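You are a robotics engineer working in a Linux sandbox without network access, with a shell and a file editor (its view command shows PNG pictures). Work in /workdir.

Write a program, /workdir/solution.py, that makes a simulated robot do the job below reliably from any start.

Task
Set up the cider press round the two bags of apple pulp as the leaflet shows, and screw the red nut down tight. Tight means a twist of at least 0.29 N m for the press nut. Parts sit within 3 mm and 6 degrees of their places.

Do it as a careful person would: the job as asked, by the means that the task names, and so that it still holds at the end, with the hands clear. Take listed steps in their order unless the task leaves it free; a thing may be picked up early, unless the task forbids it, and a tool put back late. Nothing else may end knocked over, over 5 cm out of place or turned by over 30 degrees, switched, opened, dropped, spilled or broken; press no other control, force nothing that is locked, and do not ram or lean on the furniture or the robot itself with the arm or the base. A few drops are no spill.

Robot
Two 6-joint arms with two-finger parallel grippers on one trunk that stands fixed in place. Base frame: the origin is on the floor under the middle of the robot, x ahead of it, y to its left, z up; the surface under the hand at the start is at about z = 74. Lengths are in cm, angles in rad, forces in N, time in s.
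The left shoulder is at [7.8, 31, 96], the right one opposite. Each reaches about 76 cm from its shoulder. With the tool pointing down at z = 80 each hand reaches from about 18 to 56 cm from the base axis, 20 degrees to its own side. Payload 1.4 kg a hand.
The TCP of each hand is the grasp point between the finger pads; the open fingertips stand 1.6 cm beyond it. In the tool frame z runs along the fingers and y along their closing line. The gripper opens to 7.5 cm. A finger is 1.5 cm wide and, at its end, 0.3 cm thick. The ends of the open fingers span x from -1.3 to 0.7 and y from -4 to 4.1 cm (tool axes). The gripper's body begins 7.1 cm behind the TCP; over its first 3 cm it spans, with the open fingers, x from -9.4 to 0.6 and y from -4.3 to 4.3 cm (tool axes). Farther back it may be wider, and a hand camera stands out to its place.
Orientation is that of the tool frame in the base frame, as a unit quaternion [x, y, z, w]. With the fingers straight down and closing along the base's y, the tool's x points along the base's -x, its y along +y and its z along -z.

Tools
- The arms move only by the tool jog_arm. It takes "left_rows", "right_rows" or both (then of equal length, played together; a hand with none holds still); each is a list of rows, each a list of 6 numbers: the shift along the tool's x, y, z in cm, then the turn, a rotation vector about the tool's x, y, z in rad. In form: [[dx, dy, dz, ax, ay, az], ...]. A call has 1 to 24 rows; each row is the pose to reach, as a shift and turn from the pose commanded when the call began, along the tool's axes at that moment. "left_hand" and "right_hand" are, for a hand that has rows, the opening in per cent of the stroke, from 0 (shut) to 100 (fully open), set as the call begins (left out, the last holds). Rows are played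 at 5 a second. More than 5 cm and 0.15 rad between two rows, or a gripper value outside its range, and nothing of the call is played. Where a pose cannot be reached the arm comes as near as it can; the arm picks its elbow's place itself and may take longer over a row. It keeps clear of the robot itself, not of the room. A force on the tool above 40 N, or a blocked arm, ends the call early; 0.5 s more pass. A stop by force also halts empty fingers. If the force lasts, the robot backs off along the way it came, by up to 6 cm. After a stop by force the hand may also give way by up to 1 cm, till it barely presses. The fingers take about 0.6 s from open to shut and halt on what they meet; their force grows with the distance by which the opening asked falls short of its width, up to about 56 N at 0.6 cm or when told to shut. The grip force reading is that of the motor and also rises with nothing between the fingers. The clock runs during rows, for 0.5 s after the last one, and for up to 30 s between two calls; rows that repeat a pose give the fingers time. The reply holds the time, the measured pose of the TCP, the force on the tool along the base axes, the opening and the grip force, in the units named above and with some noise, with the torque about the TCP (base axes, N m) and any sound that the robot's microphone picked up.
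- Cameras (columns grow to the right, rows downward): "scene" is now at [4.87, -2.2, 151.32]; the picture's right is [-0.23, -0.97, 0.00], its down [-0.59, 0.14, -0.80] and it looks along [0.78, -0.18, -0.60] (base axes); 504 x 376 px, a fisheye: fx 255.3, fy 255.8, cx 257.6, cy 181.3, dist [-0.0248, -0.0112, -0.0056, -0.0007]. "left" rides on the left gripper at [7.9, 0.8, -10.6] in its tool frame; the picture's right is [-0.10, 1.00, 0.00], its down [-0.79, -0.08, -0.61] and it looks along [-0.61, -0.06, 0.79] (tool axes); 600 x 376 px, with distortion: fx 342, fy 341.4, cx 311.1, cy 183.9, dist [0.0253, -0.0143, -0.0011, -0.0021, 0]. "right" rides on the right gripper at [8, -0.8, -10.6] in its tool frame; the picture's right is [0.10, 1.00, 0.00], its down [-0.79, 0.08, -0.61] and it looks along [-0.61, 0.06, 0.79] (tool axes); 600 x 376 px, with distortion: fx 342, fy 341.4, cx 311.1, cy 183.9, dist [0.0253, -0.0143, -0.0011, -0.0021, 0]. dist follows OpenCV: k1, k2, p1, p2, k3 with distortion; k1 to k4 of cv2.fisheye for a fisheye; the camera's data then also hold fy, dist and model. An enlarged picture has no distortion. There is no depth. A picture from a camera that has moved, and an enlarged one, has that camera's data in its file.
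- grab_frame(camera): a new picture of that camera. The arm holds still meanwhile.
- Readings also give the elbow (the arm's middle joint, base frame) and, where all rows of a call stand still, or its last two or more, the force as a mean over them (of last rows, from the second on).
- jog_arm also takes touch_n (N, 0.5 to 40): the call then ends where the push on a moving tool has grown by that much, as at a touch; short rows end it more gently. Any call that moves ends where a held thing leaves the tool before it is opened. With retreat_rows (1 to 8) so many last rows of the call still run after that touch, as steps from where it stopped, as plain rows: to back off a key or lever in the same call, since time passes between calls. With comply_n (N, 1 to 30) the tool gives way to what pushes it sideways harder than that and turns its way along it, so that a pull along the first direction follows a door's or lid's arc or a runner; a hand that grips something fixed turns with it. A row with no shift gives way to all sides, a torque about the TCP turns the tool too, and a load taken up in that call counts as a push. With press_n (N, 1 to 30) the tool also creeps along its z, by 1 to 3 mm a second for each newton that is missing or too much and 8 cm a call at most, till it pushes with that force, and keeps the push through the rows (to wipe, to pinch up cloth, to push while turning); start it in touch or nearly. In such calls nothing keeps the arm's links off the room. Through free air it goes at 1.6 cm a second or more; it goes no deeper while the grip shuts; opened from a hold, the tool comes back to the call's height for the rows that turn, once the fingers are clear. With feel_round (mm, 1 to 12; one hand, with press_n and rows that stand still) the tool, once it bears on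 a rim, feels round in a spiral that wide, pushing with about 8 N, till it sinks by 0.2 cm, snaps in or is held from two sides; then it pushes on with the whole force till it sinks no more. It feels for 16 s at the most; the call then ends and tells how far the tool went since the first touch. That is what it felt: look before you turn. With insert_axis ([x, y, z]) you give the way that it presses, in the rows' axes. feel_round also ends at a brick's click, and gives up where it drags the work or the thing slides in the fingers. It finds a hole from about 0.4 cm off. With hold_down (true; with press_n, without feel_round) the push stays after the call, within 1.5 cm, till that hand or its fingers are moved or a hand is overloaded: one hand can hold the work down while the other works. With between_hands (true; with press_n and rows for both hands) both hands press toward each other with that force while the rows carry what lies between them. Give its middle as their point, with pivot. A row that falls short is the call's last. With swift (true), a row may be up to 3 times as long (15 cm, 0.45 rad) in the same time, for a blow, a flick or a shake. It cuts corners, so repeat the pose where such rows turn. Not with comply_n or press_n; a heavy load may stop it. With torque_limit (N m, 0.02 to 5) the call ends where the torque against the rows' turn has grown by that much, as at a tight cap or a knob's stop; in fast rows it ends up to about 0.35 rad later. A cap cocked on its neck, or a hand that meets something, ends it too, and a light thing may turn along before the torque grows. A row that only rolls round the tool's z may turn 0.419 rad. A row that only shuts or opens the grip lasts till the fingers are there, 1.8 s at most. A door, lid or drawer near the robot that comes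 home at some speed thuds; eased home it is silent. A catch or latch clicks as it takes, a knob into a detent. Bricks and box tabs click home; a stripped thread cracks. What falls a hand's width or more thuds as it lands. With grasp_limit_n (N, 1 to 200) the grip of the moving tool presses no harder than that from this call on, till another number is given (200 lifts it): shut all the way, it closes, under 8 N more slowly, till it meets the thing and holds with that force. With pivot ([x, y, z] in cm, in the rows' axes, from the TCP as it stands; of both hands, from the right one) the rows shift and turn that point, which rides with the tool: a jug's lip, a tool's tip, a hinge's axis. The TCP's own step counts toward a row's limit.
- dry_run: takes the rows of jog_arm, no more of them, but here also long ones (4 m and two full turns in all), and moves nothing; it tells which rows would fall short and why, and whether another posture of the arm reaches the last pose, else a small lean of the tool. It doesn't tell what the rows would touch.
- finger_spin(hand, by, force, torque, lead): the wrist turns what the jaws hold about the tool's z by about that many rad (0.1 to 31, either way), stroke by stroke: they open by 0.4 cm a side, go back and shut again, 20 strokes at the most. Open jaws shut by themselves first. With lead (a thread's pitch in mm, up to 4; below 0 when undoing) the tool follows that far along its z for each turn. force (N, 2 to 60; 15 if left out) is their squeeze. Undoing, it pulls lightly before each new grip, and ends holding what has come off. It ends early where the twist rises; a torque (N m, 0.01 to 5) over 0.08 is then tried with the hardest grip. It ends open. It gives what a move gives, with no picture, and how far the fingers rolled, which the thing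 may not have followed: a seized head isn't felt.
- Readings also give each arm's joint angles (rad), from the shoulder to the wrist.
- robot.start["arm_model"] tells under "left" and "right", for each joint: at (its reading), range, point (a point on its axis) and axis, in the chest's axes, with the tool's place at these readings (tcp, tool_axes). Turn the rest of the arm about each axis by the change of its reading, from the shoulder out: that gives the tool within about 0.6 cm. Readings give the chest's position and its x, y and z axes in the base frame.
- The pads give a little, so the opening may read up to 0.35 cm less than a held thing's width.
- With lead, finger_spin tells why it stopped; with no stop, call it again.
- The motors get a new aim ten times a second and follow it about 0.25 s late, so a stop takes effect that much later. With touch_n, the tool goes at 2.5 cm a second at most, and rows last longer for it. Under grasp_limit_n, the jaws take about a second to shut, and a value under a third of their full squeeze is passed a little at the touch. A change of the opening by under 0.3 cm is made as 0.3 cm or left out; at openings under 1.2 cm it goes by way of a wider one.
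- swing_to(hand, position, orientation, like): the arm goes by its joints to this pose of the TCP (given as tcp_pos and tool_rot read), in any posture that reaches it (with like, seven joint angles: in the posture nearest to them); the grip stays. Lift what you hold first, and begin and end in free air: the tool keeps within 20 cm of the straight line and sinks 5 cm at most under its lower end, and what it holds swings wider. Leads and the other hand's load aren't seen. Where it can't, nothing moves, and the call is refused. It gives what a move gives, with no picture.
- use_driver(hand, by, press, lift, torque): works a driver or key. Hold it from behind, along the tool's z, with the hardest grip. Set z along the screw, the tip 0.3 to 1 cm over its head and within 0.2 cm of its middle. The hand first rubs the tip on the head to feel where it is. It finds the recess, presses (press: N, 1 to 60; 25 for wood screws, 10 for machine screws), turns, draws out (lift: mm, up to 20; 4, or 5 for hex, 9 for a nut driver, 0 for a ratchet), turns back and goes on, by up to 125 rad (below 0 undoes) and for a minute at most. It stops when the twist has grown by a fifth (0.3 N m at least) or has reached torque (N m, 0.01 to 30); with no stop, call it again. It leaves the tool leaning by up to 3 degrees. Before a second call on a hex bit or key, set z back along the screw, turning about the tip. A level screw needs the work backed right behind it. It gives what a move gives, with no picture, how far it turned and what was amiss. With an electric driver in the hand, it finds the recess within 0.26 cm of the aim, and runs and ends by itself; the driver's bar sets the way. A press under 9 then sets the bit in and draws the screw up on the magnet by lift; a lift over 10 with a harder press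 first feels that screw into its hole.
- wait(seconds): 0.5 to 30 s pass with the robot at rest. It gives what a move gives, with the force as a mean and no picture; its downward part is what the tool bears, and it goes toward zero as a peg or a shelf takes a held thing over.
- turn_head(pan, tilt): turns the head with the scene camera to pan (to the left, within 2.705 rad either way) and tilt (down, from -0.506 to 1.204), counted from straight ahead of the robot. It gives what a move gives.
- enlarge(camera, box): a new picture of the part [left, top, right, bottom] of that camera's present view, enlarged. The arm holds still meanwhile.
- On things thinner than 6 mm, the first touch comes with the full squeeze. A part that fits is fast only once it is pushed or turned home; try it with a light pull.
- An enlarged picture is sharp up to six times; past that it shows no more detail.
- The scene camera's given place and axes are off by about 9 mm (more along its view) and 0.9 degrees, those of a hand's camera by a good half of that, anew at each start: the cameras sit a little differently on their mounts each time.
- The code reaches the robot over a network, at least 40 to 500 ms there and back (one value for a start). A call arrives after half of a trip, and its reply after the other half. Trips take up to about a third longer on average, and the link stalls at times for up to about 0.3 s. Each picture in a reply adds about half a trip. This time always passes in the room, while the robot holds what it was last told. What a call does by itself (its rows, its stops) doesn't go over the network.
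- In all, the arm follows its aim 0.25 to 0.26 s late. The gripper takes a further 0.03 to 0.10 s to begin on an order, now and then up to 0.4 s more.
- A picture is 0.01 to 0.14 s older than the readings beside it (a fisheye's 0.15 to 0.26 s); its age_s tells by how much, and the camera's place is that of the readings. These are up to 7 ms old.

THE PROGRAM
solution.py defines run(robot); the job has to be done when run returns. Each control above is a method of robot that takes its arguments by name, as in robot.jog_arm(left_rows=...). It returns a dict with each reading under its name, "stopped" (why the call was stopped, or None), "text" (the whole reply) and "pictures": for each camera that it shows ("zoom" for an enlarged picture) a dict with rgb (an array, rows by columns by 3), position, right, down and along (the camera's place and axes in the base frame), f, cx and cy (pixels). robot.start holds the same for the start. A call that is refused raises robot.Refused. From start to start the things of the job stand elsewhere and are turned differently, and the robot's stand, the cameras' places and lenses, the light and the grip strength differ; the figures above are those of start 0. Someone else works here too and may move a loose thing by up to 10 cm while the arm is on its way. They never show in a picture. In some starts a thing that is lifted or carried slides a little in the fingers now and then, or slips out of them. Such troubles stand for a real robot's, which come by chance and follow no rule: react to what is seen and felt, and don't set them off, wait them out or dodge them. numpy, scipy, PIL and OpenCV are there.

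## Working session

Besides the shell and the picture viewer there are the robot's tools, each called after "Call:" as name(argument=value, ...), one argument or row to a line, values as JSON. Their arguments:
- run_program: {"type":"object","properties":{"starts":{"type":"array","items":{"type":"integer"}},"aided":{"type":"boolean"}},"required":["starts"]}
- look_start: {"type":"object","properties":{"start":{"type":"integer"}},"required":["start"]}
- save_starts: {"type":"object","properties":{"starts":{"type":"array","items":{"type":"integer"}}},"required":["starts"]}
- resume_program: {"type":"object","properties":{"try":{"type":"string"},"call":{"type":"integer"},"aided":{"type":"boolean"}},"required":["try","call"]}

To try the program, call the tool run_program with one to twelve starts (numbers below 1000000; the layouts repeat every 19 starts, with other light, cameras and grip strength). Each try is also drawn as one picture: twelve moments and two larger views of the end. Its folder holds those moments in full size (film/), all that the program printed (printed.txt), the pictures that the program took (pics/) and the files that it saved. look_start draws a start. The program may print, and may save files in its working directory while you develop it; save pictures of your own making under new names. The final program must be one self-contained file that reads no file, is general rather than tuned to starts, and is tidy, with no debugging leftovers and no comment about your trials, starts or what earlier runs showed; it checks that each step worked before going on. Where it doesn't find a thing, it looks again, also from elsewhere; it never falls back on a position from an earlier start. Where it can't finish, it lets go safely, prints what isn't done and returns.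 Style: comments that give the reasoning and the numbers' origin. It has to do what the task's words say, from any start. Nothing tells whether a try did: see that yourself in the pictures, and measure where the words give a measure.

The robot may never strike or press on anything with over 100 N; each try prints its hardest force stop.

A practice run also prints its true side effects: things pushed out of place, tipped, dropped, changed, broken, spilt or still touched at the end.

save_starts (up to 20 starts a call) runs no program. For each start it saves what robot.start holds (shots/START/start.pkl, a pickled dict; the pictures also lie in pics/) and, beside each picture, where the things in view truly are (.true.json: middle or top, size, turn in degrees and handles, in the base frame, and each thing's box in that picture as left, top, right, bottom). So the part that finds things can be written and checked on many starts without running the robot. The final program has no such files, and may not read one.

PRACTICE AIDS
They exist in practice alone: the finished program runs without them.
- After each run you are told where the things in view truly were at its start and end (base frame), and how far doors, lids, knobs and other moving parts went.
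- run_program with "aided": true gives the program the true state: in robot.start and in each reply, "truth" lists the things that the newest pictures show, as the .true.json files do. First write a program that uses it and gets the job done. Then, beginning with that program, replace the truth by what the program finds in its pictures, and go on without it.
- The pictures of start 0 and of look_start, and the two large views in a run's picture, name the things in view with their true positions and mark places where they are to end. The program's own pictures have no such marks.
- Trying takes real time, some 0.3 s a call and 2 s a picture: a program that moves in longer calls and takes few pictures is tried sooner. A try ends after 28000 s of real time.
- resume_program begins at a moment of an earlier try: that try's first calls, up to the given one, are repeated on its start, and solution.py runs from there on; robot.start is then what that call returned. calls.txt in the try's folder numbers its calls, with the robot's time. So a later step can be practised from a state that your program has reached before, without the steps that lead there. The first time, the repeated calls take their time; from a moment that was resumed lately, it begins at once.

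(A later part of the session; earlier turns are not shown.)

```bash
cd /workdir; cat src/a_geom.py src/b_view.py
```

```text
import functools
import itertools

import cv2
import numpy as np
from scipy.spatial import ConvexHull
from scipy.spatial.transform import Rotation

# --------------------------------------------------------------------------
# Poses: 4 x 4 matrices, lengths in cm
# --------------------------------------------------------------------------

EX, EY, EZ = np.eye(3)
rad = np.radians


def unit(v):
    v = np.asarray(v, float)
    return v / np.maximum(np.linalg.norm(v, axis=-1, keepdims=True), 1e-12)


def dot(a, b):
    return (a * b).sum(-1)


def rot(vector):
    shape = np.shape(vector)
    return Rotation.from_rotvec(np.reshape(vector, (-1, 3))).as_matrix().reshape(shape + (3,))


def rot_vector(R):
    return Rotation.from_matrix(R.reshape(-1, 3, 3)).as_rotvec().reshape(R.shape[:-1])


def pose(R=np.eye(3), p=(0, 0, 0)):
    """One pose, or a stack of them if R or p is a stack."""
    R, p = np.asarray(R, float), np.asarray(p, float)
    T = np.zeros(np.broadcast_shapes(R.shape[:-2], p.shape[:-1]) + (4, 4))
    T[..., :3, :3], T[..., :3, 3], T[..., 3, 3] = R, p, 1
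    return T


def shift(x=0.0, y=0.0, z=0.0):
    return pose(p=(x, y, z))


def turned(about_x=0.0, about_y=0.0, about_z=0.0):
    """A turn by a rotation vector in degrees."""
    return pose(rot(rad([about_x, about_y, about_z])))


def flat(x=0.0, y=0.0, z=0.0, yaw=0.0):
    return pose(rot(yaw * EZ), (x, y, z))


def inv(T):
    R = np.swapaxes(T[..., :3, :3], -1, -2)
    return pose(R, -(R @ T[..., :3, 3:])[..., 0])


def apply(T, points):
    return points @ np.swapaxes(T[..., :3, :3], -1, -2) + T[..., None, :3, 3]


def to_row(T):
    """A pose as shift and rotation vector, the form of a jog_arm row."""
    return np.concatenate([T[..., :3, 3], rot_vector(T[..., :3, :3])], -1)


def from_row(row):
    row = np.asarray(row, float)
    return pose(rot(row[..., 3:]), row[..., :3])


def between(A, B, fractions):
    """Poses on the straight way from A to B."""
    return A @ from_row(np.multiply.outer(fractions, to_row(inv(A) @ B)))


def gap(A, B):
    """Distance (cm) and angle (rad) between two poses."""
    row = to_row(inv(A) @ B)
    return np.linalg.norm(row[..., :3], axis=-1), np.linalg.norm(row[..., 3:], axis=-1)


def yaw_of(T):
    return np.arctan2(T[1, 0], T[0, 0])


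def tilt_of(T):
    return np.arccos(np.clip(T[2, 2], -1, 1))


def wrap(angle):
    return (angle + np.pi) % (2 * np.pi) - np.pi


# --------------------------------------------------------------------------
# Shapes: solids for sight lines and clearance, edges for matching pictures
# --------------------------------------------------------------------------

def in_box(points, low, high):
    """The indices of the points in a box; heights are tested first, as they rule out most."""
    near = np.flatnonzero(points[:, 2] < high[2])
    return near[((points[near] > low) & (points[near] < high)).all(1)]


class Solid:
    """Planes (normal . x <= offset), cut by a cylinder and bored by another, both about local z."""

    def __init__(self, normals, offsets, frame, bounds, outer=None, bore=None):
        self.normals, self.offsets = np.array(normals, float), np.array(offsets, float)
        self.to_local, self.outer, self.bore = inv(frame), outer, bore
        self.corners = apply(frame, np.array(list(itertools.product(*zip(*bounds)))))
        self.low, self.high = self.corners.min(0), self.corners.max(0)

    def distance(self, points):
        """Signed distance; exact for boxes and cylinders, too small off the corners of a hull."""
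        p = points @ self.to_local[:3, :3].T + self.to_local[:3, 3]
        d = self.normals @ p.T - self.offsets[:, None]
        if len(d) > 6:
            return d.max(0)
        if self.outer:
            d = np.vstack([d, np.hypot(p[:, 0], p[:, 1]) - self.outer])
        if self.bore:
            d = np.vstack([d, self.bore - np.hypot(p[:, 0], p[:, 1])])
        return np.sqrt((np.maximum(d, 0) ** 2).sum(0)) + np.minimum(d.max(0), 0)

    def entry(self, eye, rays):
        """The multiple of each ray at which it first meets the solid (inf: never)."""
        o = self.to_local[:3, :3] @ eye + self.to_local[:3, 3]
        v = rays @ self.to_local[:3, :3].T
        speed = self.normals @ v.T + 1e-12
        t = (self.offsets - self.normals @ o)[:, None] / speed
        near = np.where(speed < 0, t, 0).max(0).clip(0)
        far = np.where(speed > 0, t, np.inf).min(0)

        def cylinder(radius):
            a, b = v[:, 0] ** 2 + v[:, 1] ** 2 + 1e-12, v[:, :2] @ o[:2]
            half = np.sqrt(np.maximum(b * b - a * (o[:2] @ o[:2] - radius ** 2), 0))
            return (-b - half) / a, (-b + half) / a

        if self.outer:
            first, last = cylinder(self.outer)
            near, far = np.maximum(near, first), np.minimum(far, last)
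        if self.bore:
            first, last = cylinder(self.bore)
            near = np.where((near >= first) & (near < last), last, near)
        return np.where(near < far, near, np.inf)


class Shape:
    """A rigid thing, built up from boxes, cylinders and hulls.

    An edge sample holds a point, the edge's direction, the normals of the two faces
    that meet there, the radius to which it is rounded, and whether it shows as a
    crease too or only as an outline. A rounded edge's point lies on the rounding's
    axis, so that the side of a cylinder is just an edge with a large radius. Its shade
    tells whether the first face is known to be lighter (1) or darker (-1) than what adjoins it.
    """

    def __init__(self, spacing=0.3):
        self.spacing, self.shade = spacing, 0
        self.solids, self.samples, self.surface = [], [], []

    def _edge(self, frame, points, along, face_a, face_b, radius, crease):
        R, ones = frame[:3, :3], np.ones((len(points), 1))
        self.samples.append(np.hstack(
            [apply(frame, points)] + [ones * v @ R.T for v in (along, face_a, face_b)]
            + [ones * radius, ones * crease, ones * self.shade]))

    def _steps(self, length):
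        n = max(1, int(length / self.spacing + 0.613))
        return (np.arange(n)[:, None] + 0.5) / n

    def line(self, a, b, face_a, face_b, radius=0.0, crease=True, frame=np.eye(4)):
        a, b = np.array(a, float), np.array(b, float)
        points = a + (b - a) * self._steps(np.linalg.norm(b - a))
        self._edge(frame, points, unit(b - a), face_a, face_b, radius, crease)

    def arc(self, r, z, up, out=1, span=(0, 2 * np.pi), radius=0.0, crease=True, frame=np.eye(4)):
        """The rim between a flat face (up = +-1) and a round one (out = -1 for a bore)."""
        a = span[0] + (span[1] - span[0]) * self._steps(r * (span[1] - span[0]))
        radial = np.cos(a) * EX + np.sin(a) * EY
        points = radial * (r - out * radius) + (z - up * radius) * EZ
        self._edge(frame, points, np.cross(EZ, radial), up * EZ, out * radial, radius, crease)

    def sides(self, r, z0, z1, span=(0, 2 * np.pi), frame=np.eye(4)):
        """The outline of a cylinder's wall, in four sectors."""
        a = np.linspace(*span, 5)[:, None] + 1e-3
        radial = np.cos(a) * EX + np.sin(a) * EY
        for n0, n1 in zip(radial, radial[1:]):
            self.line(z0 * EZ, z1 * EZ, n0, n1, r, False, frame)

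    def box(self, low, high, radius=0.0, bore=None, frame=np.eye(4), edges="all"):
        low, high = np.array(low, float), np.array(high, float)
        self.solids.append(Solid(np.r_[np.eye(3), -np.eye(3)], np.r_[high, -low], frame, (low, high), bore=bore))
        middle, half = (low + high) / 2, (high - low) / 2 - radius
        for k, si, sj in itertools.product(range(3), (-1, 1), (-1, 1)):
            along, ni, nj = np.eye(3)[k], si * np.eye(3)[k - 1], sj * np.eye(3)[k - 2]
            if edges == "all" or (edges == "top" and (ni + nj)[2] > 0):
                point = middle + (ni + nj) * half
                self.line(point - along * half, point + along * half, ni, nj, radius, True, frame)
        if bore:
            self.arc(bore, high[2], 1, -1, frame=frame)
            self.arc(bore, low[2], -1, -1, frame=frame)
        return self

    def cylinder(self, r, z0, z1, bore=None, radius=0.0, frame=np.eye(4), rims=(-1, 1)):
        self.solids.append(Solid([EZ, -EZ], [z1, -z0], frame, ((-r, -r, z0), (r, r, z1)), r, bore))
        for up in rims:
            self.arc(r, z1 if up > 0 else z0, up, radius=radius, frame=frame)
            if bore:
                self.arc(bore, z1 if up > 0 else z0, up, -1, frame=frame)
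        if rims:
            self.sides(r, z0 + radius, z1 - radius, frame=frame)
        return self

    def half_disc(self, r, chord, z0, z1, frame=np.eye(4)):
        """The part of a cylinder beyond the plane y = chord."""
        self.solids.append(Solid([EZ, -EZ, -EY], [z1, -z0, -chord], frame, ((-r, chord, z0), (r, r, z1)), r))
        a = np.arcsin(chord / r)
        x = r * np.cos(a)
        for s, z in ((-1, z0), (1, z1)):
            self.arc(r, z, s, span=(a, np.pi - a), frame=frame)
            self.line((-x, chord, z), (x, chord, z), s * EZ, -EY, frame=frame)
            self.line((s * x, chord, z0), (s * x, chord, z1), -EY, (s * x / r, chord / r, 0), frame=frame)
        self.sides(r, z0, z1, (a, np.pi - a), frame)
        return self

    def hull(self, corners):
        hull = ConvexHull(np.reshape(corners, (-1, 3)))
        planes = np.unique(hull.equations.round(3), axis=0)
        self.solids.append(Solid(planes[:, :3], -planes[:, 3], np.eye(4), (hull.min_bound, hull.max_bound)))
        return self

    def loft(self, rings, creases=(), levels=None):
        """The edges of a skin over rings of corners, which follow each other along z.

        creases: the corners whose edges show as lines; levels: the rings that make edges.
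        """
        rings = np.array(rings, float)
        following = np.roll(rings, -1, axis=1)
        faces = unit(np.cross(following[1:] - rings[:-1], rings[1:] - following[:-1]))
        faces *= np.sign(dot(faces, rings[:-1] - rings[:-1].mean(1, keepdims=True)).sum())
        cap = np.ones_like(faces[:1]) * EZ * np.sign(rings[-1, 0, 2] - rings[0, 0, 2])
        capped = np.concatenate([-cap, faces, cap])
        for i, j in np.ndindex(rings.shape[:2]):
            if i < len(faces):
                self.line(rings[i, j], rings[i + 1, j], faces[i, j - 1], faces[i, j], crease=j in creases)
            if levels is None or i in levels:
                self.line(rings[i, j], following[i, j], capped[i, j], capped[i + 1, j], crease=False)
        return self

    def finish(self, reach):
        """reach: the radius about the origin within which the whole shape lies."""
        self.reach = reach
        self.corners = np.vstack([solid.corners for solid in self.solids])
        self.edges = np.vstack(self.samples) if self.samples else np.zeros((0, 15))
        return self

    def distance(self, points, within=np.inf):
        """Signed distance of each point, as far as it is under `within`."""
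        nearest = np.full(len(points), float(within))
        for solid in self.solids:
            near = in_box(points, solid.low - within, solid.high + within)
            nearest[near] = np.minimum(nearest[near], solid.distance(points[near]))
        return nearest

    def entry(self, eye, rays):
        hit = np.full(len(rays), np.inf)
        near = np.linalg.norm(np.cross(unit(rays), eye), axis=1) < self.reach
        if near.any():
            hit[near] = np.min([solid.entry(eye, rays[near]) for solid in self.solids], axis=0)
        return hit


class Node:
    """A frame in the tree of things: its pose in its parent's frame, and perhaps a shape.

    doubt: for a part, the spread within which its pose is known.
    quality: how well it explained the picture in which it was found, from 0 to 1.
    """

    def __init__(self, T, parent=None, shape=None, kind=None):
        self.T, self.parent, self.kind = T, parent, kind
        self.doubt, self.quality = None, 1.0
        self.shape = shape or (kind and kind.shape)

    @property
    def world(self):
        return self.T if self.parent is None else self.parent.world @ self.T

    def place(self, T):
        self.T = T if self.parent is None else inv(self.parent.world) @ T

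    def hang_on(self, parent):
        T, self.parent = self.world, parent
        self.place(T)

    def rides_on(self, other):
        return self is other or (self.parent is not None and self.parent.rides_on(other))


# --------------------------------------------------------------------------
# Pictures, and fitting shapes to the edges in them
# --------------------------------------------------------------------------

DIRECTIONS = 12     # edge directions told apart in the coarse search, 15 degrees each


def camera_pose(picture):
    axes = np.array([picture["right"], picture["down"], picture["along"]]).T
    return pose(Rotation.from_matrix(axes).as_matrix(), picture["position"])


def sample(image, uv):
    """Bilinear values of an image at pixel places of any shape."""
    places = uv.reshape(-1, 2).astype(np.float32)
    padded = np.resize(places, (len(places) // 1000 + 1, 1000, 2))   # remap limits each side's length
    values = cv2.remap(image, padded, None, cv2.INTER_LINEAR, borderMode=cv2.BORDER_REPLICATE)
    return values.reshape((-1,) + image.shape[2:])[:len(places)].reshape(uv.shape[:-1] + image.shape[2:])


class View:
    """A picture freed of distortion, with its edges, taken by the camera at a node."""

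    def __init__(self, picture, camera):
        self.camera = camera
        self.f = np.array([picture["f"], picture.get("fy", picture["f"])])
        self.centre = np.array([picture["cx"], picture["cy"]])
        rgb = picture["rgb"]
        if picture.get("model") == "radial":
            K = np.array([[self.f[0], 0, self.centre[0]], [0, self.f[1], self.centre[1]], [0, 0, 1]])
            maps = cv2.initUndistortRectifyMap(K, np.array(picture["dist"]), None, K,
                                               rgb.shape[1::-1], cv2.CV_32FC1)
            rgb = cv2.remap(rgb, *maps, cv2.INTER_CUBIC, borderMode=cv2.BORDER_REPLICATE)
        self.rgb, self.size = rgb, np.array(rgb.shape[1::-1])
        self.smooth = cv2.GaussianBlur(rgb.astype(np.float32), (0, 0), 0.9)
        self._find_edges()

    def _find_edges(self):
        # The root of the brightness evens out edges in light and in shadow. Colour
        # differences count double: they tell things apart, where shadows change only brightness.
        r, g, b = np.moveaxis(np.sqrt(self.smooth + 10), 2, 0)
        self.channels = np.dstack([(r + g + b) / 3, (r - b), (r + b) / 2 - g])
        self.dx = cv2.Scharr(self.channels, cv2.CV_32F, 1, 0) / 32
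        self.dy = cv2.Scharr(self.channels, cv2.CV_32F, 0, 1) / 32
        xx, yy, xy = dot(self.dx, self.dx), dot(self.dy, self.dy), dot(self.dx, self.dy)
        xx, yy, xy = (cv2.GaussianBlur(m, (0, 0), 0.7) for m in (xx, yy, xy))
        strength = np.sqrt(np.hypot(xx - yy, 2 * xy))
        angle = np.arctan2(2 * xy, xx - yy) / 2
        # Most of a picture is plain, so its lower quartile of gradients measures the grain.
        self.floor = max(0.05, 3.0 * float(np.percentile(strength, 25)))
        grid = np.dstack(np.meshgrid(*(np.arange(n, dtype=np.float32) for n in self.size)))
        step = np.dstack([np.cos(angle), np.sin(angle)])
        # On a mottled surface, such as the bags' cloth, an edge has to stand out from the mottling.
        mottling = cv2.medianBlur((40 * np.minimum(strength / self.floor, 1.5)).astype(np.uint8), 15) / 40
        ridge = strength > self.floor * np.maximum(1, 2.3 * mottling)
        for side in (-1, 1):
            ridge &= strength >= cv2.remap(strength, grid + side * step, None, cv2.INTER_LINEAR)
        self.ridge, self.angle = ridge, angle

    def distances(self):
        """For each edge direction, every pixel's distance to the nearest such edge."""
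        maps = []
        for k in range(DIRECTIONS):
            alike = np.cos(2 * (self.angle - k * np.pi / DIRECTIONS)) > np.cos(2 * rad(17))
            maps.append(cv2.distanceTransform((~(self.ridge & alike)).astype(np.uint8), cv2.DIST_L2, 3))
        return np.array(maps).ravel()

    def colours(self):
        """Coarse colour masks. They are taken relative to the table's wood, which cancels a colour cast."""
        r, g, b = np.moveaxis(np.log(self.smooth + 8), 2, 0)
        brown = (r - b > 0.35) & (r - 2 * g + b < 0.25) & (g > 4.2)
        r, g, b = (c - np.median(c[brown] if brown.any() else c) for c in (r, g, b))
        warmth, redness = r - b, r - 2 * g + b
        wood, light = (warmth > -0.33) & (redness < 0.3), (warmth > -0.72) | (g > 0.6)
        masks = dict(red=redness > 0.35, wood=wood, table=(np.abs(warmth) < 0.33) & (np.abs(redness) < 0.22),
                     oak=wood | ((warmth > -0.56) & (g > 0.35)),      # its tops are often overexposed
                     pale=light & (warmth < 0.15) & (g > -0.9), cloth=light & (warmth < -0.15) & (g > -1.2),
                     grey=(warmth < -0.35) & (g < 0.4))
        return {name: mask.ravel() for name, mask in masks.items()}

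    def pixel(self, uv):
        u, v = ((uv[..., k] + 0.5).astype(np.int32).clip(0, self.size[k] - 1) for k in (0, 1))
        return v * int(self.size[0]) + u

    def edge_distance(self, uv, normals):
        k = np.rint(np.arctan2(normals[..., 1], normals[..., 0]) * DIRECTIONS / np.pi).astype(int)
        return self.distances.take(k % DIRECTIONS * self.size.prod() + self.pixel(uv))

    def in_picture(self, p):
        """The pixels of points that are given in the camera's frame."""
        depth = np.maximum(p[..., 2], 0.5)
        return np.stack([p[..., k] / depth * float(self.f[k]) + float(self.centre[k]) for k in (0, 1)], -1)

    def project(self, points):
        return self.in_picture(apply(inv(self.camera.world), points))

    def rays(self, uv):
        xy = (uv - self.centre) / self.f
        return np.concatenate([xy, np.ones_like(xy[..., :1])], -1) @ self.camera.world[:3, :3].T

    def on_level(self, uv, z):
        """Where the sight lines through these pixels meet the level z."""
        eye, rays = self.camera.world[:3, 3], self.rays(uv)
        return eye + rays * ((z - eye[2]) / rays[..., 2:])

    def inside(self, uv, margin=3):
        return ((uv > margin) & (uv < self.size - 1 - margin)).all(-1)

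    def first_hit(self, rays, bodies):
        """For each ray, how far it gets, and which of the bodies stops it (-1: none)."""
        eye = self.camera.world[:3, 3]
        hits = [np.full(len(rays), 1e9)]
        for body in bodies:
            local = inv(body.world)
            hits.append(body.shape.entry(local[:3, :3] @ eye + local[:3, 3], rays @ local[:3, :3].T))
        return np.min(hits, axis=0), np.argmin(hits, axis=0) - 1


class Outline:
    """The edge samples of one body that show in one view."""

    def __init__(self, view, body, blockers, clip=True):
        self.view, self.body, self.blockers = view, body, blockers
        self.index = np.arange(len(body.shape.edges))
        keep = self.update() & (view.inside(self.uv) | (not clip))
        if body.kind and body.kind.sunk:
            keep &= self.points[:, 2] > body.kind.sunk * (abs(body.world[2, 2]) > 0.9)
        if keep.any():
            # The solids have sharp edges, which stand 0.41 radii proud of rounded ones. The test
            # is made outside them, so that no edge hides behind its own faces.
            proud = 0.05 + 0.45 * np.minimum(body.shape.edges[:, 12:13], 1.0)
            rays = (self.points + proud * self.outward - view.camera.world[:3, 3])[keep]
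            reach, _ = view.first_hit(rays, blockers)
            keep[keep] = reach > 1 - 0.1 / np.linalg.norm(rays, axis=1)
        self.index = self.index[keep]
        self.update()

    def update(self):
        """Projects the samples anew; returns which of them face the camera."""
        view, T, E = self.view, self.body.world, self.body.shape.edges[self.index]
        camera = view.camera.world
        axis = apply(T, E[:, :3])
        along, face_a, face_b = (E[:, k:k + 3] @ T[:3, :3].T for k in (3, 6, 9))
        sight = unit(axis - camera[:3, 3])
        radius = E[:, 12:13]
        lean = radius[:, 0] / np.linalg.norm(axis - camera[:3, 3], axis=1)
        front_a, front_b = dot(face_a, sight) < -lean, dot(face_b, sight) < -lean
        self.silhouette = front_a != front_b
        middle, across = unit(face_a + face_b), np.cross(along, sight)
        side = unit(across) * np.sign(dot(across, middle))[:, None]
        self.outward = np.where(self.silhouette[:, None], side, middle)
        self.points = axis + radius * self.outward
        p = apply(inv(camera), self.points)
        depth = np.maximum(p[:, 2:], 1e-3)
        self.uv = p[:, :2] / depth * view.f + view.centre
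        # slope: pixels moved for each cm that a point moves in the world
        self.slope = (camera[:3, :2].T - (p[:, :2] / depth)[..., None] * camera[:3, 2]) \
            * (view.f / depth)[..., None]
        tangent = unit(dot(self.slope, along[:, None]))
        self.normals = tangent[:, ::-1] * [1, -1]
        away = np.where(self.silhouette[:, None], side, face_b)
        self.normals *= np.where(dot(self.normals, dot(self.slope, away[:, None])) < 0, -1, 1)[:, None]
        self.shade = E[:, 14]
        seen = self.silhouette | (front_a & front_b & (E[:, 13] > 0))
        return seen & (p[:, 2] > 2) & (np.linalg.norm(across, axis=1) > 0.25)

    def motion(self, node):
        """Pixels that each sample moves for a small shift and turn of a node, in its own axes."""
        sign = int(self.body.rides_on(node)) - int(self.view.camera.rides_on(node))
        T = node.world
        lever = np.cross((self.points - T[:3, 3])[:, None], self.slope)
        return sign * np.concatenate([self.slope @ T[:3, :3], lever @ T[:3, :3]], -1)

    def match(self, window):
        """The offset (px) along each normal to the best edge within about `window`, and its weight."""
        view = self.view
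        steps = np.arange(-np.ceil(2 * window + 1), np.ceil(2 * window + 1) + 0.1, 0.5)
        uv = self.uv[:, None] + self.normals[:, None] * steps[:, None]
        dx, dy = sample(view.dx, uv), sample(view.dy, uv)
        nx, ny = self.normals[:, 0, None, None], self.normals[:, 1, None, None]
        rise = dx * nx + dy * ny
        across = np.linalg.norm(rise, axis=-1)
        along = np.linalg.norm(dx * ny - dy * nx, axis=-1)
        before, here, after = across[:, :-2], across[:, 1:-1], across[:, 2:]
        peak = (here >= before) & (here > after) & (here > view.floor) & (along[:, 1:-1] < 0.6 * here)
        # Shade is judged in green, in which steel and the red pan differ most.
        peak &= (rise[:, 1:-1, 0] - rise[:, 1:-1, 2] * 2 / 3) * self.shade[:, None] <= 0
        merit = peak * here / (here + 3 * view.floor) * np.exp(-0.5 * (steps[1:-1] / window) ** 2)
        rows, best = np.arange(len(uv)), merit.argmax(1)
        a, b, c = before[rows, best], here[rows, best], after[rows, best]
        offset = steps[1:-1][best] + 0.25 * ((a - c) / np.minimum(a - 2 * b + c, -1e-9)).clip(-1, 1)
        return offset, peak[rows, best] * b / (b + view.floor)

    def found(self):
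        """Which samples have an edge of the picture right on them."""
        if not len(self.index):
            return np.zeros(0, bool)
        scale = np.linalg.norm(self.slope, axis=-1).mean()
        within = 1.5 + min(1.5, scale * self.body.kind.uneven) if self.body.kind else 1.5
        offset, weight = self.match(within)
        return (weight > 0) & (np.abs(offset) < within)


def spread(shift_cm, turn_deg, T=np.eye(4), pivot=None):
    """A prior: how far a node may be off, along and about its own axes (one sigma).

    With the node's pose T in some frame given, the numbers are meant along that frame's
    axes instead, and with a pivot, the turns are about that point of the frame.
    """
    sigmas = np.r_[np.ones(3) * shift_cm, rad(np.ones(3) * turn_deg)]
    motions = np.eye(6)
    if pivot is not None:
        motions[:3, 3:] = np.cross(np.eye(3), T[:3, 3] - pivot).T
    return (np.kron(np.eye(2), T[:3, :3].T) @ motions * sigmas)[:, sigmas > 0]


def root(covariance):
    """The spread that has this covariance."""
    values, vectors = np.linalg.eigh(covariance)
    return (vectors * np.sqrt(values.clip(0)))[:, values > 1e-10]


def search(outlines, node, prior, tries=1500):
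    """Moves a node to where its outlines best lie on edges, anywhere within the prior.

    Random poses are scored, the best kept and varied, with ever less slack.
    """
    outlines = [o for o in outlines if len(o.index)]
    total = sum(len(o.index) for o in outlines)
    if total < 8:
        return
    rng = np.random.default_rng(0)
    thin = max(1, round(total / 250))
    motions = [(o.motion(node)[::thin] @ prior).astype(np.float32) for o in outlines]
    pixels = np.sqrt(np.mean(np.concatenate(motions) ** 2) * 2 * prior.shape[1])
    best, scale = np.zeros((1, prior.shape[1])), 1.2
    while True:
        slack = max(1.2, 0.22 * scale * pixels)
        tried = best[rng.integers(len(best), size=tries)] + scale * rng.normal(size=(tries, prior.shape[1]))
        tried = np.r_[best, tried].astype(np.float32)
        score = np.zeros(len(tried))
        for o, motion in zip(outlines, motions):
            uv = o.uv[::thin].astype(np.float32) + np.tensordot(tried, motion, (1, 2))
            score += (1 / (1 + (o.view.edge_distance(uv, o.normals[::thin]) / slack) ** 2)).sum(1)
        score = score * thin / total - 0.004 * (tried ** 2).sum(1)
        best = tried[np.argsort(-score)[:40]]
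        if scale * pixels < 1.5:
            break
        scale *= 0.62
    node.T = node.T @ from_row(prior @ best[0])
    for o in outlines:
        o.update()


def refine(outlines, priors, means=None, windows=(3.0, 2.0, 1.5, 1.2, 1.0)):
    """Least-squares fit of several nodes at once; returns each node's remaining covariance.

    priors maps a node to its spread, means to the pose about which that spread holds.
    """
    outlines = [o for o in outlines if len(o.index)]
    nodes = list(priors)
    ends = np.cumsum([priors[n].shape[1] for n in nodes])
    state = np.concatenate([np.linalg.pinv(priors[n]) @ to_row(inv((means or {}).get(n, n.T)) @ n.T)
                            for n in nodes])
    for window in windows:
        information, pull = np.eye(len(state)), -state
        for o in outlines:
            offset, weight = o.match(window)
            # Neighbouring samples share their errors, so each counts as if good to 1.5 px only.
            weight = weight / (1 + (offset / (0.7 * window)) ** 2) ** 2 / 1.5 ** 2
            J = np.hstack([dot(np.swapaxes(o.motion(n) @ priors[n], 1, 2), o.normals[:, None])
                           for n in nodes])
            information += J.T @ (J * weight[:, None])
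            pull += J.T @ (offset * weight)
        step = np.linalg.solve(information, pull)
        state = state + step
        for node, part in zip(nodes, np.split(step, ends[:-1])):
            node.T = node.T @ from_row(priors[node] @ part)
        for o in outlines:
            o.update()
    covariance = np.linalg.inv(information)
    return {n: priors[n] @ covariance[b - priors[n].shape[1]:b, b - priors[n].shape[1]:b] @ priors[n].T
            for n, b in zip(nodes, ends)}


def agreement(outlines):
    """The share of the samples that lie on an edge, and how many samples there are."""
    found = np.concatenate([o.found() for o in outlines] + [np.zeros(0, bool)])
    return (found.mean() if len(found) else 0.0), len(found)
```

```bash
cd /workdir; cat src/c_parts.py; sed -n 1,150p src/e_arm.py
```

```text
# --------------------------------------------------------------------------
# The parts of the press. Their sizes are fitted to enlarged pictures of them;
# each part's origin is the middle of its box, with z up as it sits in the press.
# --------------------------------------------------------------------------

TABLE = 74.0            # the table's top
TRAY = TABLE + 0.4      # the floor of the trays
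PAN_FLOOR = 3.3         # heights in the pan's frame: origin on the table under the spindle,
SLOT_TOP = 4.82         # y towards the tab
SPINDLE_TOP = 19.7
THREAD_START = 18.95     # where the nut's underside comes to rest before it is turned
SLOT_RING = 7.12        # the middle of the slots, from the spindle


def pan_shape():
    s = Shape(0.4)
    s.cylinder(11.2, 0, PAN_FLOOR - 0.02, rims=()).cylinder(11.23, PAN_FLOOR, 5.09, bore=10.89, rims=())
    s.arc(11.23, 5.09, 1)
    s.arc(10.89, 5.09, 1, -1)
    s.shade = 1
    for k in range(10):
        frame = flat(yaw=rad(36 * k))
        for y in (SLOT_RING - 0.8, SLOT_RING + 0.8):
            s.box((-1.7, y - 0.13, PAN_FLOOR), (1.7, y + 0.13, SLOT_TOP), frame=frame, edges=None)
            for side in (-1, 1):    # blur makes a bright wall look a little thicker than it is
                s.line((-1.7, y + side * 0.17, SLOT_TOP), (1.7, y + side * 0.17, SLOT_TOP),
                       EZ, side * EY, frame=frame)
        s.box((-0.35, 6.83, PAN_FLOOR), (0.35, 8.16, SLOT_TOP), frame=flat(yaw=rad(36 * k + 18)), edges="top")
    s.shade = 0
    s.cylinder(0.7, PAN_FLOOR, SPINDLE_TOP - 0.4, rims=(-1,))
    s.cylinder(0.56, SPINDLE_TOP - 0.4, SPINDLE_TOP, rims=(1,))
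    s.box((-2.22, 11.1, 4.5), (2.22, 13.05, 4.9), edges="top")
    s.cylinder(0.65, 11.2, 13.0, frame=pose(rot(np.pi / 2 * EX), (0, 0, 3.94)), rims=(1,))
    return s.finish(21)


def bag_shape():
    """A round cushion, cut flat 1 cm from its axis and domed above and below."""
    rings = []
    for z, r, chord in ((0, 4.2, 2.2), (0.45, 5.62, 1.12), (1.45, 5.82, 1.0),
                        (5.0, 5.85, 0.98), (6.2, 5.7, 1.13), (6.5, 4.2, 2.2)):
        a = np.linspace(np.arcsin(chord / r), np.pi - np.arcsin(chord / r), 13)
        rings.append(np.c_[0.985 * r * np.cos(a), r * np.sin(a) - 3.4, np.full(13, z - 3.25)])
    return Shape(0.4).loft(rings).hull(rings).finish(7.5)


def hoop_shape():
    s = Shape(0.4)
    s.cylinder(8.45, 0.6, 0.9, bore=6.89, rims=(1,)).cylinder(8.45, -0.9, 0.9, bore=8.1, rims=())
    s.arc(8.45, -0.9, -1)
    return s.finish(8.6)


def board_shape():
    s = Shape().half_disc(6.26, 0.9, -0.75, 0.75, frame=shift(y=-3.55))
    return s.box((-0.81, -1.7, 0.75), (0.81, 1.72, 2.55), 0.08).finish(7)


def nut_shape():
    s = Shape(0.2).cylinder(1.66, -1.38, 1.38, bore=0.755)
    for side in (-1, 1):
        s.cylinder(0.545, 1.6, 4.95, radius=0.2, frame=pose(rot(side * np.pi / 2 * EY), 0.52 * EZ), rims=(1,))
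    return s.finish(5.2)


def box_shape(size, radius=0.0, bore=None):
    half = np.array(size) / 2
    return Shape().box(-half, half, radius, bore).finish(np.linalg.norm(half))


def surface_points(shape, spacing=0.45):
    """Points on a shape's edges, about evenly spread: they stand for it in clearance tests."""
    E = shape.edges
    points = E[:, :3] + unit(E[:, 6:9] + E[:, 9:12]) * E[:, 12:13]
    return points[np.unique(np.rint(points / spacing), axis=0, return_index=True)[1]]


PAD = np.array([-0.3, 0.0, 0.9])    # the middle of the finger pads, in the tool's frame


def pinches(width, axis, sites, frames=(np.eye(4),)):
    """Grips that close along an axis of the part: the tool's pose on it, the width, and a cost.

    sites: where the pads' middle may lie, each with its cost. The fingers may come from all round.
    """
    grips = []
    for frame, (*site, cost), y, angle in itertools.product(frames, sites, (axis, -axis), rad(np.arange(0, 360, 12))):
        z = rot(angle * axis) @ -(EZ if abs(axis[2]) < 0.5 else EX)
        grips.append((frame @ pose(np.c_[np.cross(y, z), y, z], site) @ shift(*-PAD), width, cost))
    return grips


def ring(step):
    return [turned(about_z=angle) for angle in np.arange(0, 360, step)]


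class Kind:
    """What is known of one sort of part.

    colour: which of a view's colour masks its pixels pass.
    rests: the ways it can lie, the usual one first, each with the angle after which it looks the same again.
    alike: the turns that leave it as it is.
    uneven: by how much (cm) its true outline may stray from the shape's.
    hollow: whether one looks through it at its middle.
    sunk: the level up to which a holder may hide it while it stands.
    """

    def __init__(self, name, count, shape, colour, rests, alike=(np.eye(4),), grips=(),
                 uneven=0.0, hollow=False, sunk=None):
        self.name, self.count, self.shape, self.colour = name, count, shape, colour
        self.rests = [(shift(z=height) @ turned(*turn), period) for turn, height, period in rests]
        self.alike, self.uneven, self.hollow, self.sunk = np.array(alike), uneven, hollow, sunk
        self.points = surface_points(shape)
        if grips:
            self.grips, self.widths, self.costs = map(np.array, zip(*grips))


UPRIGHT, ON_FRONT, ON_SIDE, UPSIDE_DOWN = (0, 0, 0), (90, 0, 0), (0, 90, 0), (180, 0, 0)
BOX_TURNS = [np.eye(4), turned(180, 0, 0), turned(0, 180, 0), turned(0, 0, 180)]
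BOTH_ENDS = [np.eye(4), turned(0, 0, 180)]

PAN = Kind("pan", 1, pan_shape(), "red", [], hollow=True,
           grips=[grip for grip in pinches(0.34, EY, [(0, 11.06, 4.75, 0)], ring(9)) if grip[0][2, 2] < -0.7])
BAG = Kind("bag", 2, bag_shape(), "cloth", [(UPRIGHT, 3.25, 360), (ON_FRONT, 2.4, 180)],
           [np.eye(4), turned(0, 180, 0)], uneven=0.1,
           grips=[grip for x, width in ((0, 4.85), (1.2, 4.8), (2.2, 4.6), (3.0, 4.3), (3.6, 3.95))
                  for grip in pinches(width, EY, [(side * x, width / 2 - 2.4, z, 0.5 * x + 0.4 * z)
                                                  for side in {1, -1 if x else 1} for z in (0.9, 1.6)],
                                      [np.eye(4), turned(0, 180, 0)])])
STAVE = Kind("stave", 10, box_shape((3.45, 1.2, 9.0), 0.15), "oak",
             [(UPRIGHT, 4.5, 180), (ON_FRONT, 0.6, 180), (ON_SIDE, 1.725, 180)], BOX_TURNS,
             pinches(1.2, EY, [(0, 0, 3.2, 0), (-0.8, 0, 3.6, 0.5), (0.8, 0, 3.6, 0.5)], BOX_TURNS[:2])
             + pinches(3.45, EX, [(0, 0, 3.4, 1.0), (0, 0, 3.9, 1.5), (0, 0.35, 2.8, 2), (0, -0.35, 2.8, 2),
                                  (0, 0.55, 4.0, 2.5), (0, -0.55, 4.0, 2.5)],
                       BOX_TURNS[:2]),
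             sunk=TRAY + 1.4)
HOOP = Kind("hoop", 1, hoop_shape(), "grey", [(UPRIGHT, 0.9, 1)], ring(20),
            pinches(1.56, EY, [(0, 7.67, 0.9, 0)], ring(20)), hollow=True)
BOARD = Kind("half board", 2, board_shape(), "pale", [(UPRIGHT, 0.75, 360)],
             grips=pinches(1.62, EX, [(0, 0, 1.85, 0), (0, -0.9, 1.85, 0.4), (0, 0.9, 1.85, 0.6),
                                      (0, 0, 2.2, 1.0), (0, -0.8, 2.2, 1.2)])
             + pinches(3.42, EY, [(0, 0, 1.85, 0.8)]))
BLOCK = Kind("block", 2, box_shape((2.4, 8.57, 3.0), 0.08), "oak",
             [(UPRIGHT, 1.5, 180), (ON_SIDE, 1.2, 180)], BOX_TURNS,
             pinches(2.4, EX, [(0, y, z, 0.2 * y + z - 0.4) for y in (0, 2, 3.3) for z in (0.4, 1.1)], BOX_TURNS)
             + pinches(3.0, EZ, [(0, y, 0, 1.0) for y in (-3, 0, 3)]))
CROSS = Kind("drilled block", 1, box_shape((10.4, 4.04, 2.15), bore=0.785), "pale",
             [(UPRIGHT, 1.075, 180), (ON_FRONT, 2.02, 180)], BOX_TURNS,
             pinches(4.04, EY, [(x, 0, 0.15, 0.3 * x) for x in (0, 2.2, 4.0)], BOX_TURNS)
             + pinches(2.15, EZ, [(x, 0, 0, 1.0) for x in (-3, 3)]), hollow=True)
WASHER = Kind("washer", 1, Shape(0.2).cylinder(1.98, -0.465, 0.465, bore=0.78).finish(2.1), "grey",
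              [(UPRIGHT, 0.465, 1)], ring(20), pinches(3.96, EY, [(0, 0, 0.45, 0), (0, 0, 0.6, 0.5)], ring(20)[:9]),
              hollow=True)
NUT = Kind("nut", 1, nut_shape(), "red", [(UPRIGHT, 1.38, 180)], BOTH_ENDS,
           [(turned(about_z=skew) @ T, width, abs(skew) / 30) for skew in (0, -15, 15, -28, 28)
            for T, width, _ in pinches(3.32, EY, [(0, 0, 0.2, 0)])], hollow=True)
KINDS = (HOOP, BAG, BOARD, CROSS, BLOCK, STAVE, NUT, WASHER)


class Place:
    """Where a part is to go, in the frame of `base`.

    way_in: offsets in the place's own axes, by which the part comes to stand just over its seat.
    led: whether a slot or the spindle leads it from there on.
    drop: how far over its seat it is let go. Pressed down, the soft arm would slide it aside.
    graze: by how much the fingers may come closer to the press than is usual.
    turns: the turns of the part that will do.
    """

    def __init__(self, kind, T, way_in, base=None, led=False, drop=0.0, graze=0.0, turns=None):
        self.kind, self.T, self.way_in, self.base = kind, T, way_in, base
        self.led, self.drop, self.graze = led, drop, graze
        self.turns = kind.alike if turns is None else np.array(turns)
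        self.thing = None
        self.leeway = 0.3 if led or kind is HOOP else 0.18     # what is led can't be off by more than its play

    @property
    def world(self):
        return self.T if self.base is None else self.base.world @ self.T

    def error(self, thing):
        """How far (cm) and by what angle a thing is off this place; its height is known to 1 mm only."""
        offset = inv(self.world) @ thing.world
        angle = tilt_of(offset) if len(self.turns) > 4 else gap(self.turns, offset)[1].min()
        return np.linalg.norm(np.r_[offset[:2, 3], max(abs(offset[2, 3]) - 0.1, 0)]), angle

    def filled(self):
        if self.thing is None or self.kind is NUT:      # the nut has a way to go yet
            return self.thing is not None
        distance, angle = self.error(self.thing)
        return distance < self.leeway and angle < rad(4.5)


def leaflet_steps(pan):
    """The leaflet's steps 2 to 10, each a list of places; step 1 is the pan itself.

    Each part stands on the one before it, so the heights add up from the pan's floor.
    """
    bags, boards, blocks, cross, washer = PAN_FLOOR + np.cumsum([0.03, 6.51, 1.53, 3.06, 2.22])

    def places(kind, angles, x, y, z, *way_in, **options):
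        return [Place(kind, turned(about_z=angle) @ shift(x, y, z), way_in, pan, **options) for angle in angles]

    def on_spindle(kind, foot, **options):
        rise = SPINDLE_TOP - foot
        return places(kind, [0], 0, 0, foot + kind.rests[0][0][2, 3], (0, 0, rise + 1.5), (0, 0, rise + 0.4),
                      led=True, **options)

    def staves(first):
        rise = SLOT_TOP - PAN_FLOOR
        return places(STAVE, first + 36 * np.arange(5), 0, SLOT_RING, PAN_FLOOR + 4.5,
                      (0, 2.0, rise + 1.8), (0, 0, rise + 0.45), led=True)

    return [places(BAG, (0, 180), 0, 3.4, bags + 3.25, (0, 1.5, 3.8), (0, 0, 2.2), drop=0.22),
            staves(0), staves(180),
            # The inner finger would land on a stave and tip it, so the hoop is let go as its skirt gets round them.
            places(HOOP, [0], 0, 0, PAN_FLOOR + 8.45, (0, 0, 10.8), (0, 0, 2.1), drop=1.1),
            # Behind the spindle, a board can only be reached with the spindle between the fingers.
            places(BOARD, (0, 180), 0, 3.54, boards + 0.75, (0, 1.5, 4.6), (0, 0, 3.3), drop=0.25, graze=0.3),
            places(BLOCK, (0, 180), 2.8, 0, blocks + 1.5, (0.7, 0, 3.4), (0, 0, 2.0), drop=0.22, graze=0.2),
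            on_spindle(CROSS, cross, drop=0.25), on_spindle(WASHER, washer, drop=0.25),
            on_spindle(NUT, THREAD_START, turns=ring(20))]


# --------------------------------------------------------------------------
# The arms. Link lengths and joint ranges are those of robot.start["arm_model"];
# the gripper's form is fitted to pictures of it.
# --------------------------------------------------------------------------

LINKS = np.array([26.4, 25.22, 7.4])        # upper arm, forearm, wrist
ELBOW_BEND = 0.2403                         # the elbow's reading with the arm straight
WRIST_POINT = np.array([-4.4, 0, -16.62])   # where the last two axes meet, in the tool's frame
DOWN = np.diag([-1.0, 1.0, -1.0])
# The elbow stays bent: in a straighter arm the force reckoned from the motors runs wild.
RANGES = np.array([[-2.58, 3.02], [-1.536, 2.059], [0.58, 3.054], [-1.536, 1.536], [0.035, 3.107], [-2.059, 2.059]])
STROKE = 7.5

# A finger's sections from the tip back: z, the far and the near x, the inner face's y at both, the outer y
FINGER = np.array([[1.59, -0.44, 0.61, 0.0, 0.0, 0.267], [0.4, -1.54, 0.61, 0.0, 0.0, 0.479],
                   [-1.1, -2.91, 0.61, 0.084, 0.03, 0.745], [-2.6, -4.25, 0.61, 0.174, 0.047, 1.35],
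                   [-4.1, -6.45, 0.61, 0.44, 0.13, 2.01], [-5.3, -9.3, 0.78, 0.2, 0.22, 2.29]])


def finger_shape(side):
    s = Shape(0.15)
    z, far, near, inner_far, inner_near, outer = FINGER.T
    rings = np.transpose([[far, side * inner_far, z], [near, side * inner_near, z],
                          [near, side * outer, z], [far, side * outer, z]], (2, 0, 1))
    for a, b in zip(rings, rings[1:]):
        s.hull([a, b])
        back, flank = unit(np.cross(EY, b[0] - a[0])), unit(np.cross(EX, b[2] - a[2]))
        s.line(a[0], b[0], -side * EY, back * np.sign(back[2]))
        s.line(a[1], b[1], -side * EY, EX, crease=False)
        s.line(a[2], b[2], flank * np.sign(side * flank[1]), EX, crease=False)
    s.line(*rings[0, :2], -side * EY, EZ)
    s.line(*rings[0, 1:3], EX, EZ)
    return s.hull(list(itertools.product((-9.4, 0.7), (0.2 * side, 2.4 * side), (-5.3, -7.1)))).finish(13)


def finger_balls():
    """Balls (x, y, z, radius) that fill a finger."""
    balls = []
    for z in np.r_[1.45:-2.7:-0.55, -3.2:-6.5:-1.0]:
        _, far, near, inner, _, outer = (np.interp(-z, -FINGER[:, 0], column) for column in FINGER.T)
        r = (outer - inner) / 2
        xs = np.linspace(far + 0.6 * r, near - 0.8 * r, int((near - far) / max(0.55, 1.3 * r)) + 2)
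        balls += [(x, inner + r, z, r + 0.05 * (1.45 - z)) for x in xs]     # more margin away from the tip
    return np.array(balls)


FINGER_SHAPES = {side: finger_shape(side) for side in (1, -1)}
PALM_SHAPE = Shape().box((-9.4, -4.3, -8.7), (0.7, 4.3, -6.2), edges=None).finish(14)
# What else of the hand may hide things from the scene camera: the motor, the camera's stalk, and the camera
WRIST_SHAPE = Shape().box((-8.5, -3.6, -21), (-0.5, 3.6, -8.7), edges=None).box((-1, -2, -13), (7, 2, -11.4), edges=None) \
    .box((6.2, -2.8, -14.7), (11.6, 2.8, -9.3), edges=None).finish(24)
FINGER_BALLS = finger_balls()
CAMERA_BALL = (8.9, 0, -12.0, 2.9)
# Palm, motor, camera stalk and camera, each with about 0.5 cm of margin
BODY_BALLS = np.array([(x, y, -7.5, 1.9) for x in np.linspace(-8.4, -0.4, 6) for y in np.linspace(-3.2, 3.2, 5)]
                      + [(-4.4, 0, z, 3.5) for z in (-10.5, -13)] + [(-8.4, y, -9.7, 1.9) for y in (-2.5, 0, 2.5)]
                      + [(x, y, -12.2, 1.1) for x in np.arange(-0.5, 7, 1.2) for y in (-1, 1)] + [CAMERA_BALL])


def gripper_balls(width):
    finger = FINGER_BALLS + [0, width / 2, 0, 0]
    return np.vstack([finger, finger * [1, -1, 1, 1], BODY_BALLS])


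def shoulder(side):
    return np.array([6.0, 30.0 * side, 96.0])


def arm_points(side, q):
    """The elbow, the forearm's end and the wrist point."""
    slopes = np.cumsum(q[..., 1:4] + [0, -ELBOW_BEND, ELBOW_BEND], axis=-1)[..., None]
    points = 2 * EX + np.cumsum(LINKS[:, None] * (np.sin(slopes) * EX + np.cos(slopes) * EZ), axis=-2)
    return apply(pose(rot(-side * q[..., :1] * EZ), shoulder(side)), points)


def forward(side, q):
    """The tool's pose for joint angles (the six real ones of the seven that are read)."""
    R = rot(-side * q[..., :1] * EZ) @ rot((q[..., 1:4].sum(-1, keepdims=True) - np.pi) * EY) \
        @ rot(side * (q[..., 4:5] - np.pi / 2) * EX) @ DOWN @ rot(-side * q[..., 5:] * EZ)
    return pose(R, arm_points(side, q)[..., 2, :] - R @ WRIST_POINT)


def inverse(side, T):
    """Joint angles for a tool pose; out of reach, the elbow comes out straight, and so out of range."""
    wrist = T[..., :3, 3] + T[..., :3, :3] @ WRIST_POINT - shoulder(side)
    azimuth = np.arctan2(wrist[..., 1], wrist[..., 0])
    R = rot(-azimuth[..., None] * EZ) @ T[..., :3, :3]
    slope = np.arctan2(R[..., 0, 2], R[..., 2, 2]) % (2 * np.pi)
    ahead = np.sin(slope)[..., None] * R[..., 2, :] - np.cos(slope)[..., None] * R[..., 0, :]
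    r = np.hypot(wrist[..., 0], wrist[..., 1]) - 2 - LINKS[2] * np.sin(slope)
    z = wrist[..., 2] - LINKS[2] * np.cos(slope)
    upper, fore = LINKS[:2]
    bend = np.arccos(((r * r + z * z - upper ** 2 - fore ** 2) / (2 * upper * fore)).clip(-1, 1))
    lift = np.arctan2(r, z) - np.arctan2(fore * np.sin(bend), upper + fore * np.cos(bend))
    return np.stack([-side * azimuth, lift, bend + ELBOW_BEND, slope - lift - bend - ELBOW_BEND,
                     np.pi / 2 + side * np.arcsin(R[..., 1, 2].clip(-1, 1)),
                     -side * np.arctan2(ahead[..., 1], -ahead[..., 0])], -1)


def slack(side, q, width):
    """How far (rad) the nearest joint is from the end of its range, or the hand from the robot's keep-clear zone.

    The zone and the balls that stay out of it are fitted to the answers of dry_run, to about 0.4 cm.
    15 cm count as 1 rad.
    """
    # x, y, z, radius, and the share of the opening by which the ball moves along y
    half = np.array([(0, -0.1, 0.6, 3.4, 0.5), (-0.5, 1.0, -5.5, 4.4, 0.5), (-6.1, -0.2, -6.0, 5.5, 0.5), (-9.7, 3.9, -9.3, 3.2, 0)])
    balls = np.vstack([half, half * [1, -1, 1, 1, -1], (9.1, 0.9 * side, -12.2, 3.9, 0)])
    x, y, z = np.moveaxis(apply(forward(side, q), balls[:, :3] + np.multiply.outer(width, np.outer(balls[:, 4], EY))), -1, 0)
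    plate = np.linalg.norm(np.maximum([x - 14, np.abs(y) - 42, z - 85.1], 0), axis=0)
    column = np.linalg.norm([x - 6, np.abs(y) - 30, np.maximum(z - 97.3, 0)], axis=0) - 3.7
    free = (np.minimum(plate, column) - balls[:, 3]).min(-1)
    return np.minimum(np.minimum(q - RANGES[:, 0], RANGES[:, 1] - q).min(-1), (free - 0.4) / 15)


def tool_pose(p, yaw=0.0, pitch=0.0, roll=0.0):
    """The fingers down, then rolled sideways, pitched forward and turned left (degrees)."""
    return shift(*p) @ turned(0, 0, yaw) @ turned(0, -pitch, 0) @ turned(roll, 0, 0) @ pose(DOWN)


class Trouble(Exception):
    """A step didn't go as it should."""


class Errors:
    """How the true tool differs from the one that is read; a Kalman filter learns it from pictures.

    The state: an offset for each joint, its sag for each cm of lever, the arm's pose
    in the scene camera's world, and a small rest that holds only near where it was seen.
    """

    SIGMAS = np.r_[0.02, 0.025, 0.03, 0.05, 0.05, 0.05, 0, 4e-4, 6e-4, 2e-3, 2e-3, 2e-3,
                   0.9, 0.9, 0.6, 0.006, 0.006, 0.016, 0.12, 0.12, 0.12, 0.004, 0.004, 0.004]
    MIDDLE = shift(40, 0, TABLE)

    def __init__(self, side):
        self.side, self.state, self.covariance = side, np.zeros(24), np.diag(self.SIGMAS ** 2)

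    def offsets(self, q, state):
        nudged = q[..., None, :] + 1e-3 * np.r_[np.zeros((1, 6)), np.eye(6)]
        heights = forward(self.side, nudged)[..., 2, :] @ [-3, 0, -9, 1]    # of the gripper's middle
        return state[..., :6] + state[..., 6:12] * (heights[..., 1:] - heights[..., :1]) / 1e-3

    def base(self, state):
        return self.MIDDLE @ from_row(state[..., 12:18]) @ inv(self.MIDDLE)

    def true_pose(self, q, state=None):
        state = self.state if state is None else state
```

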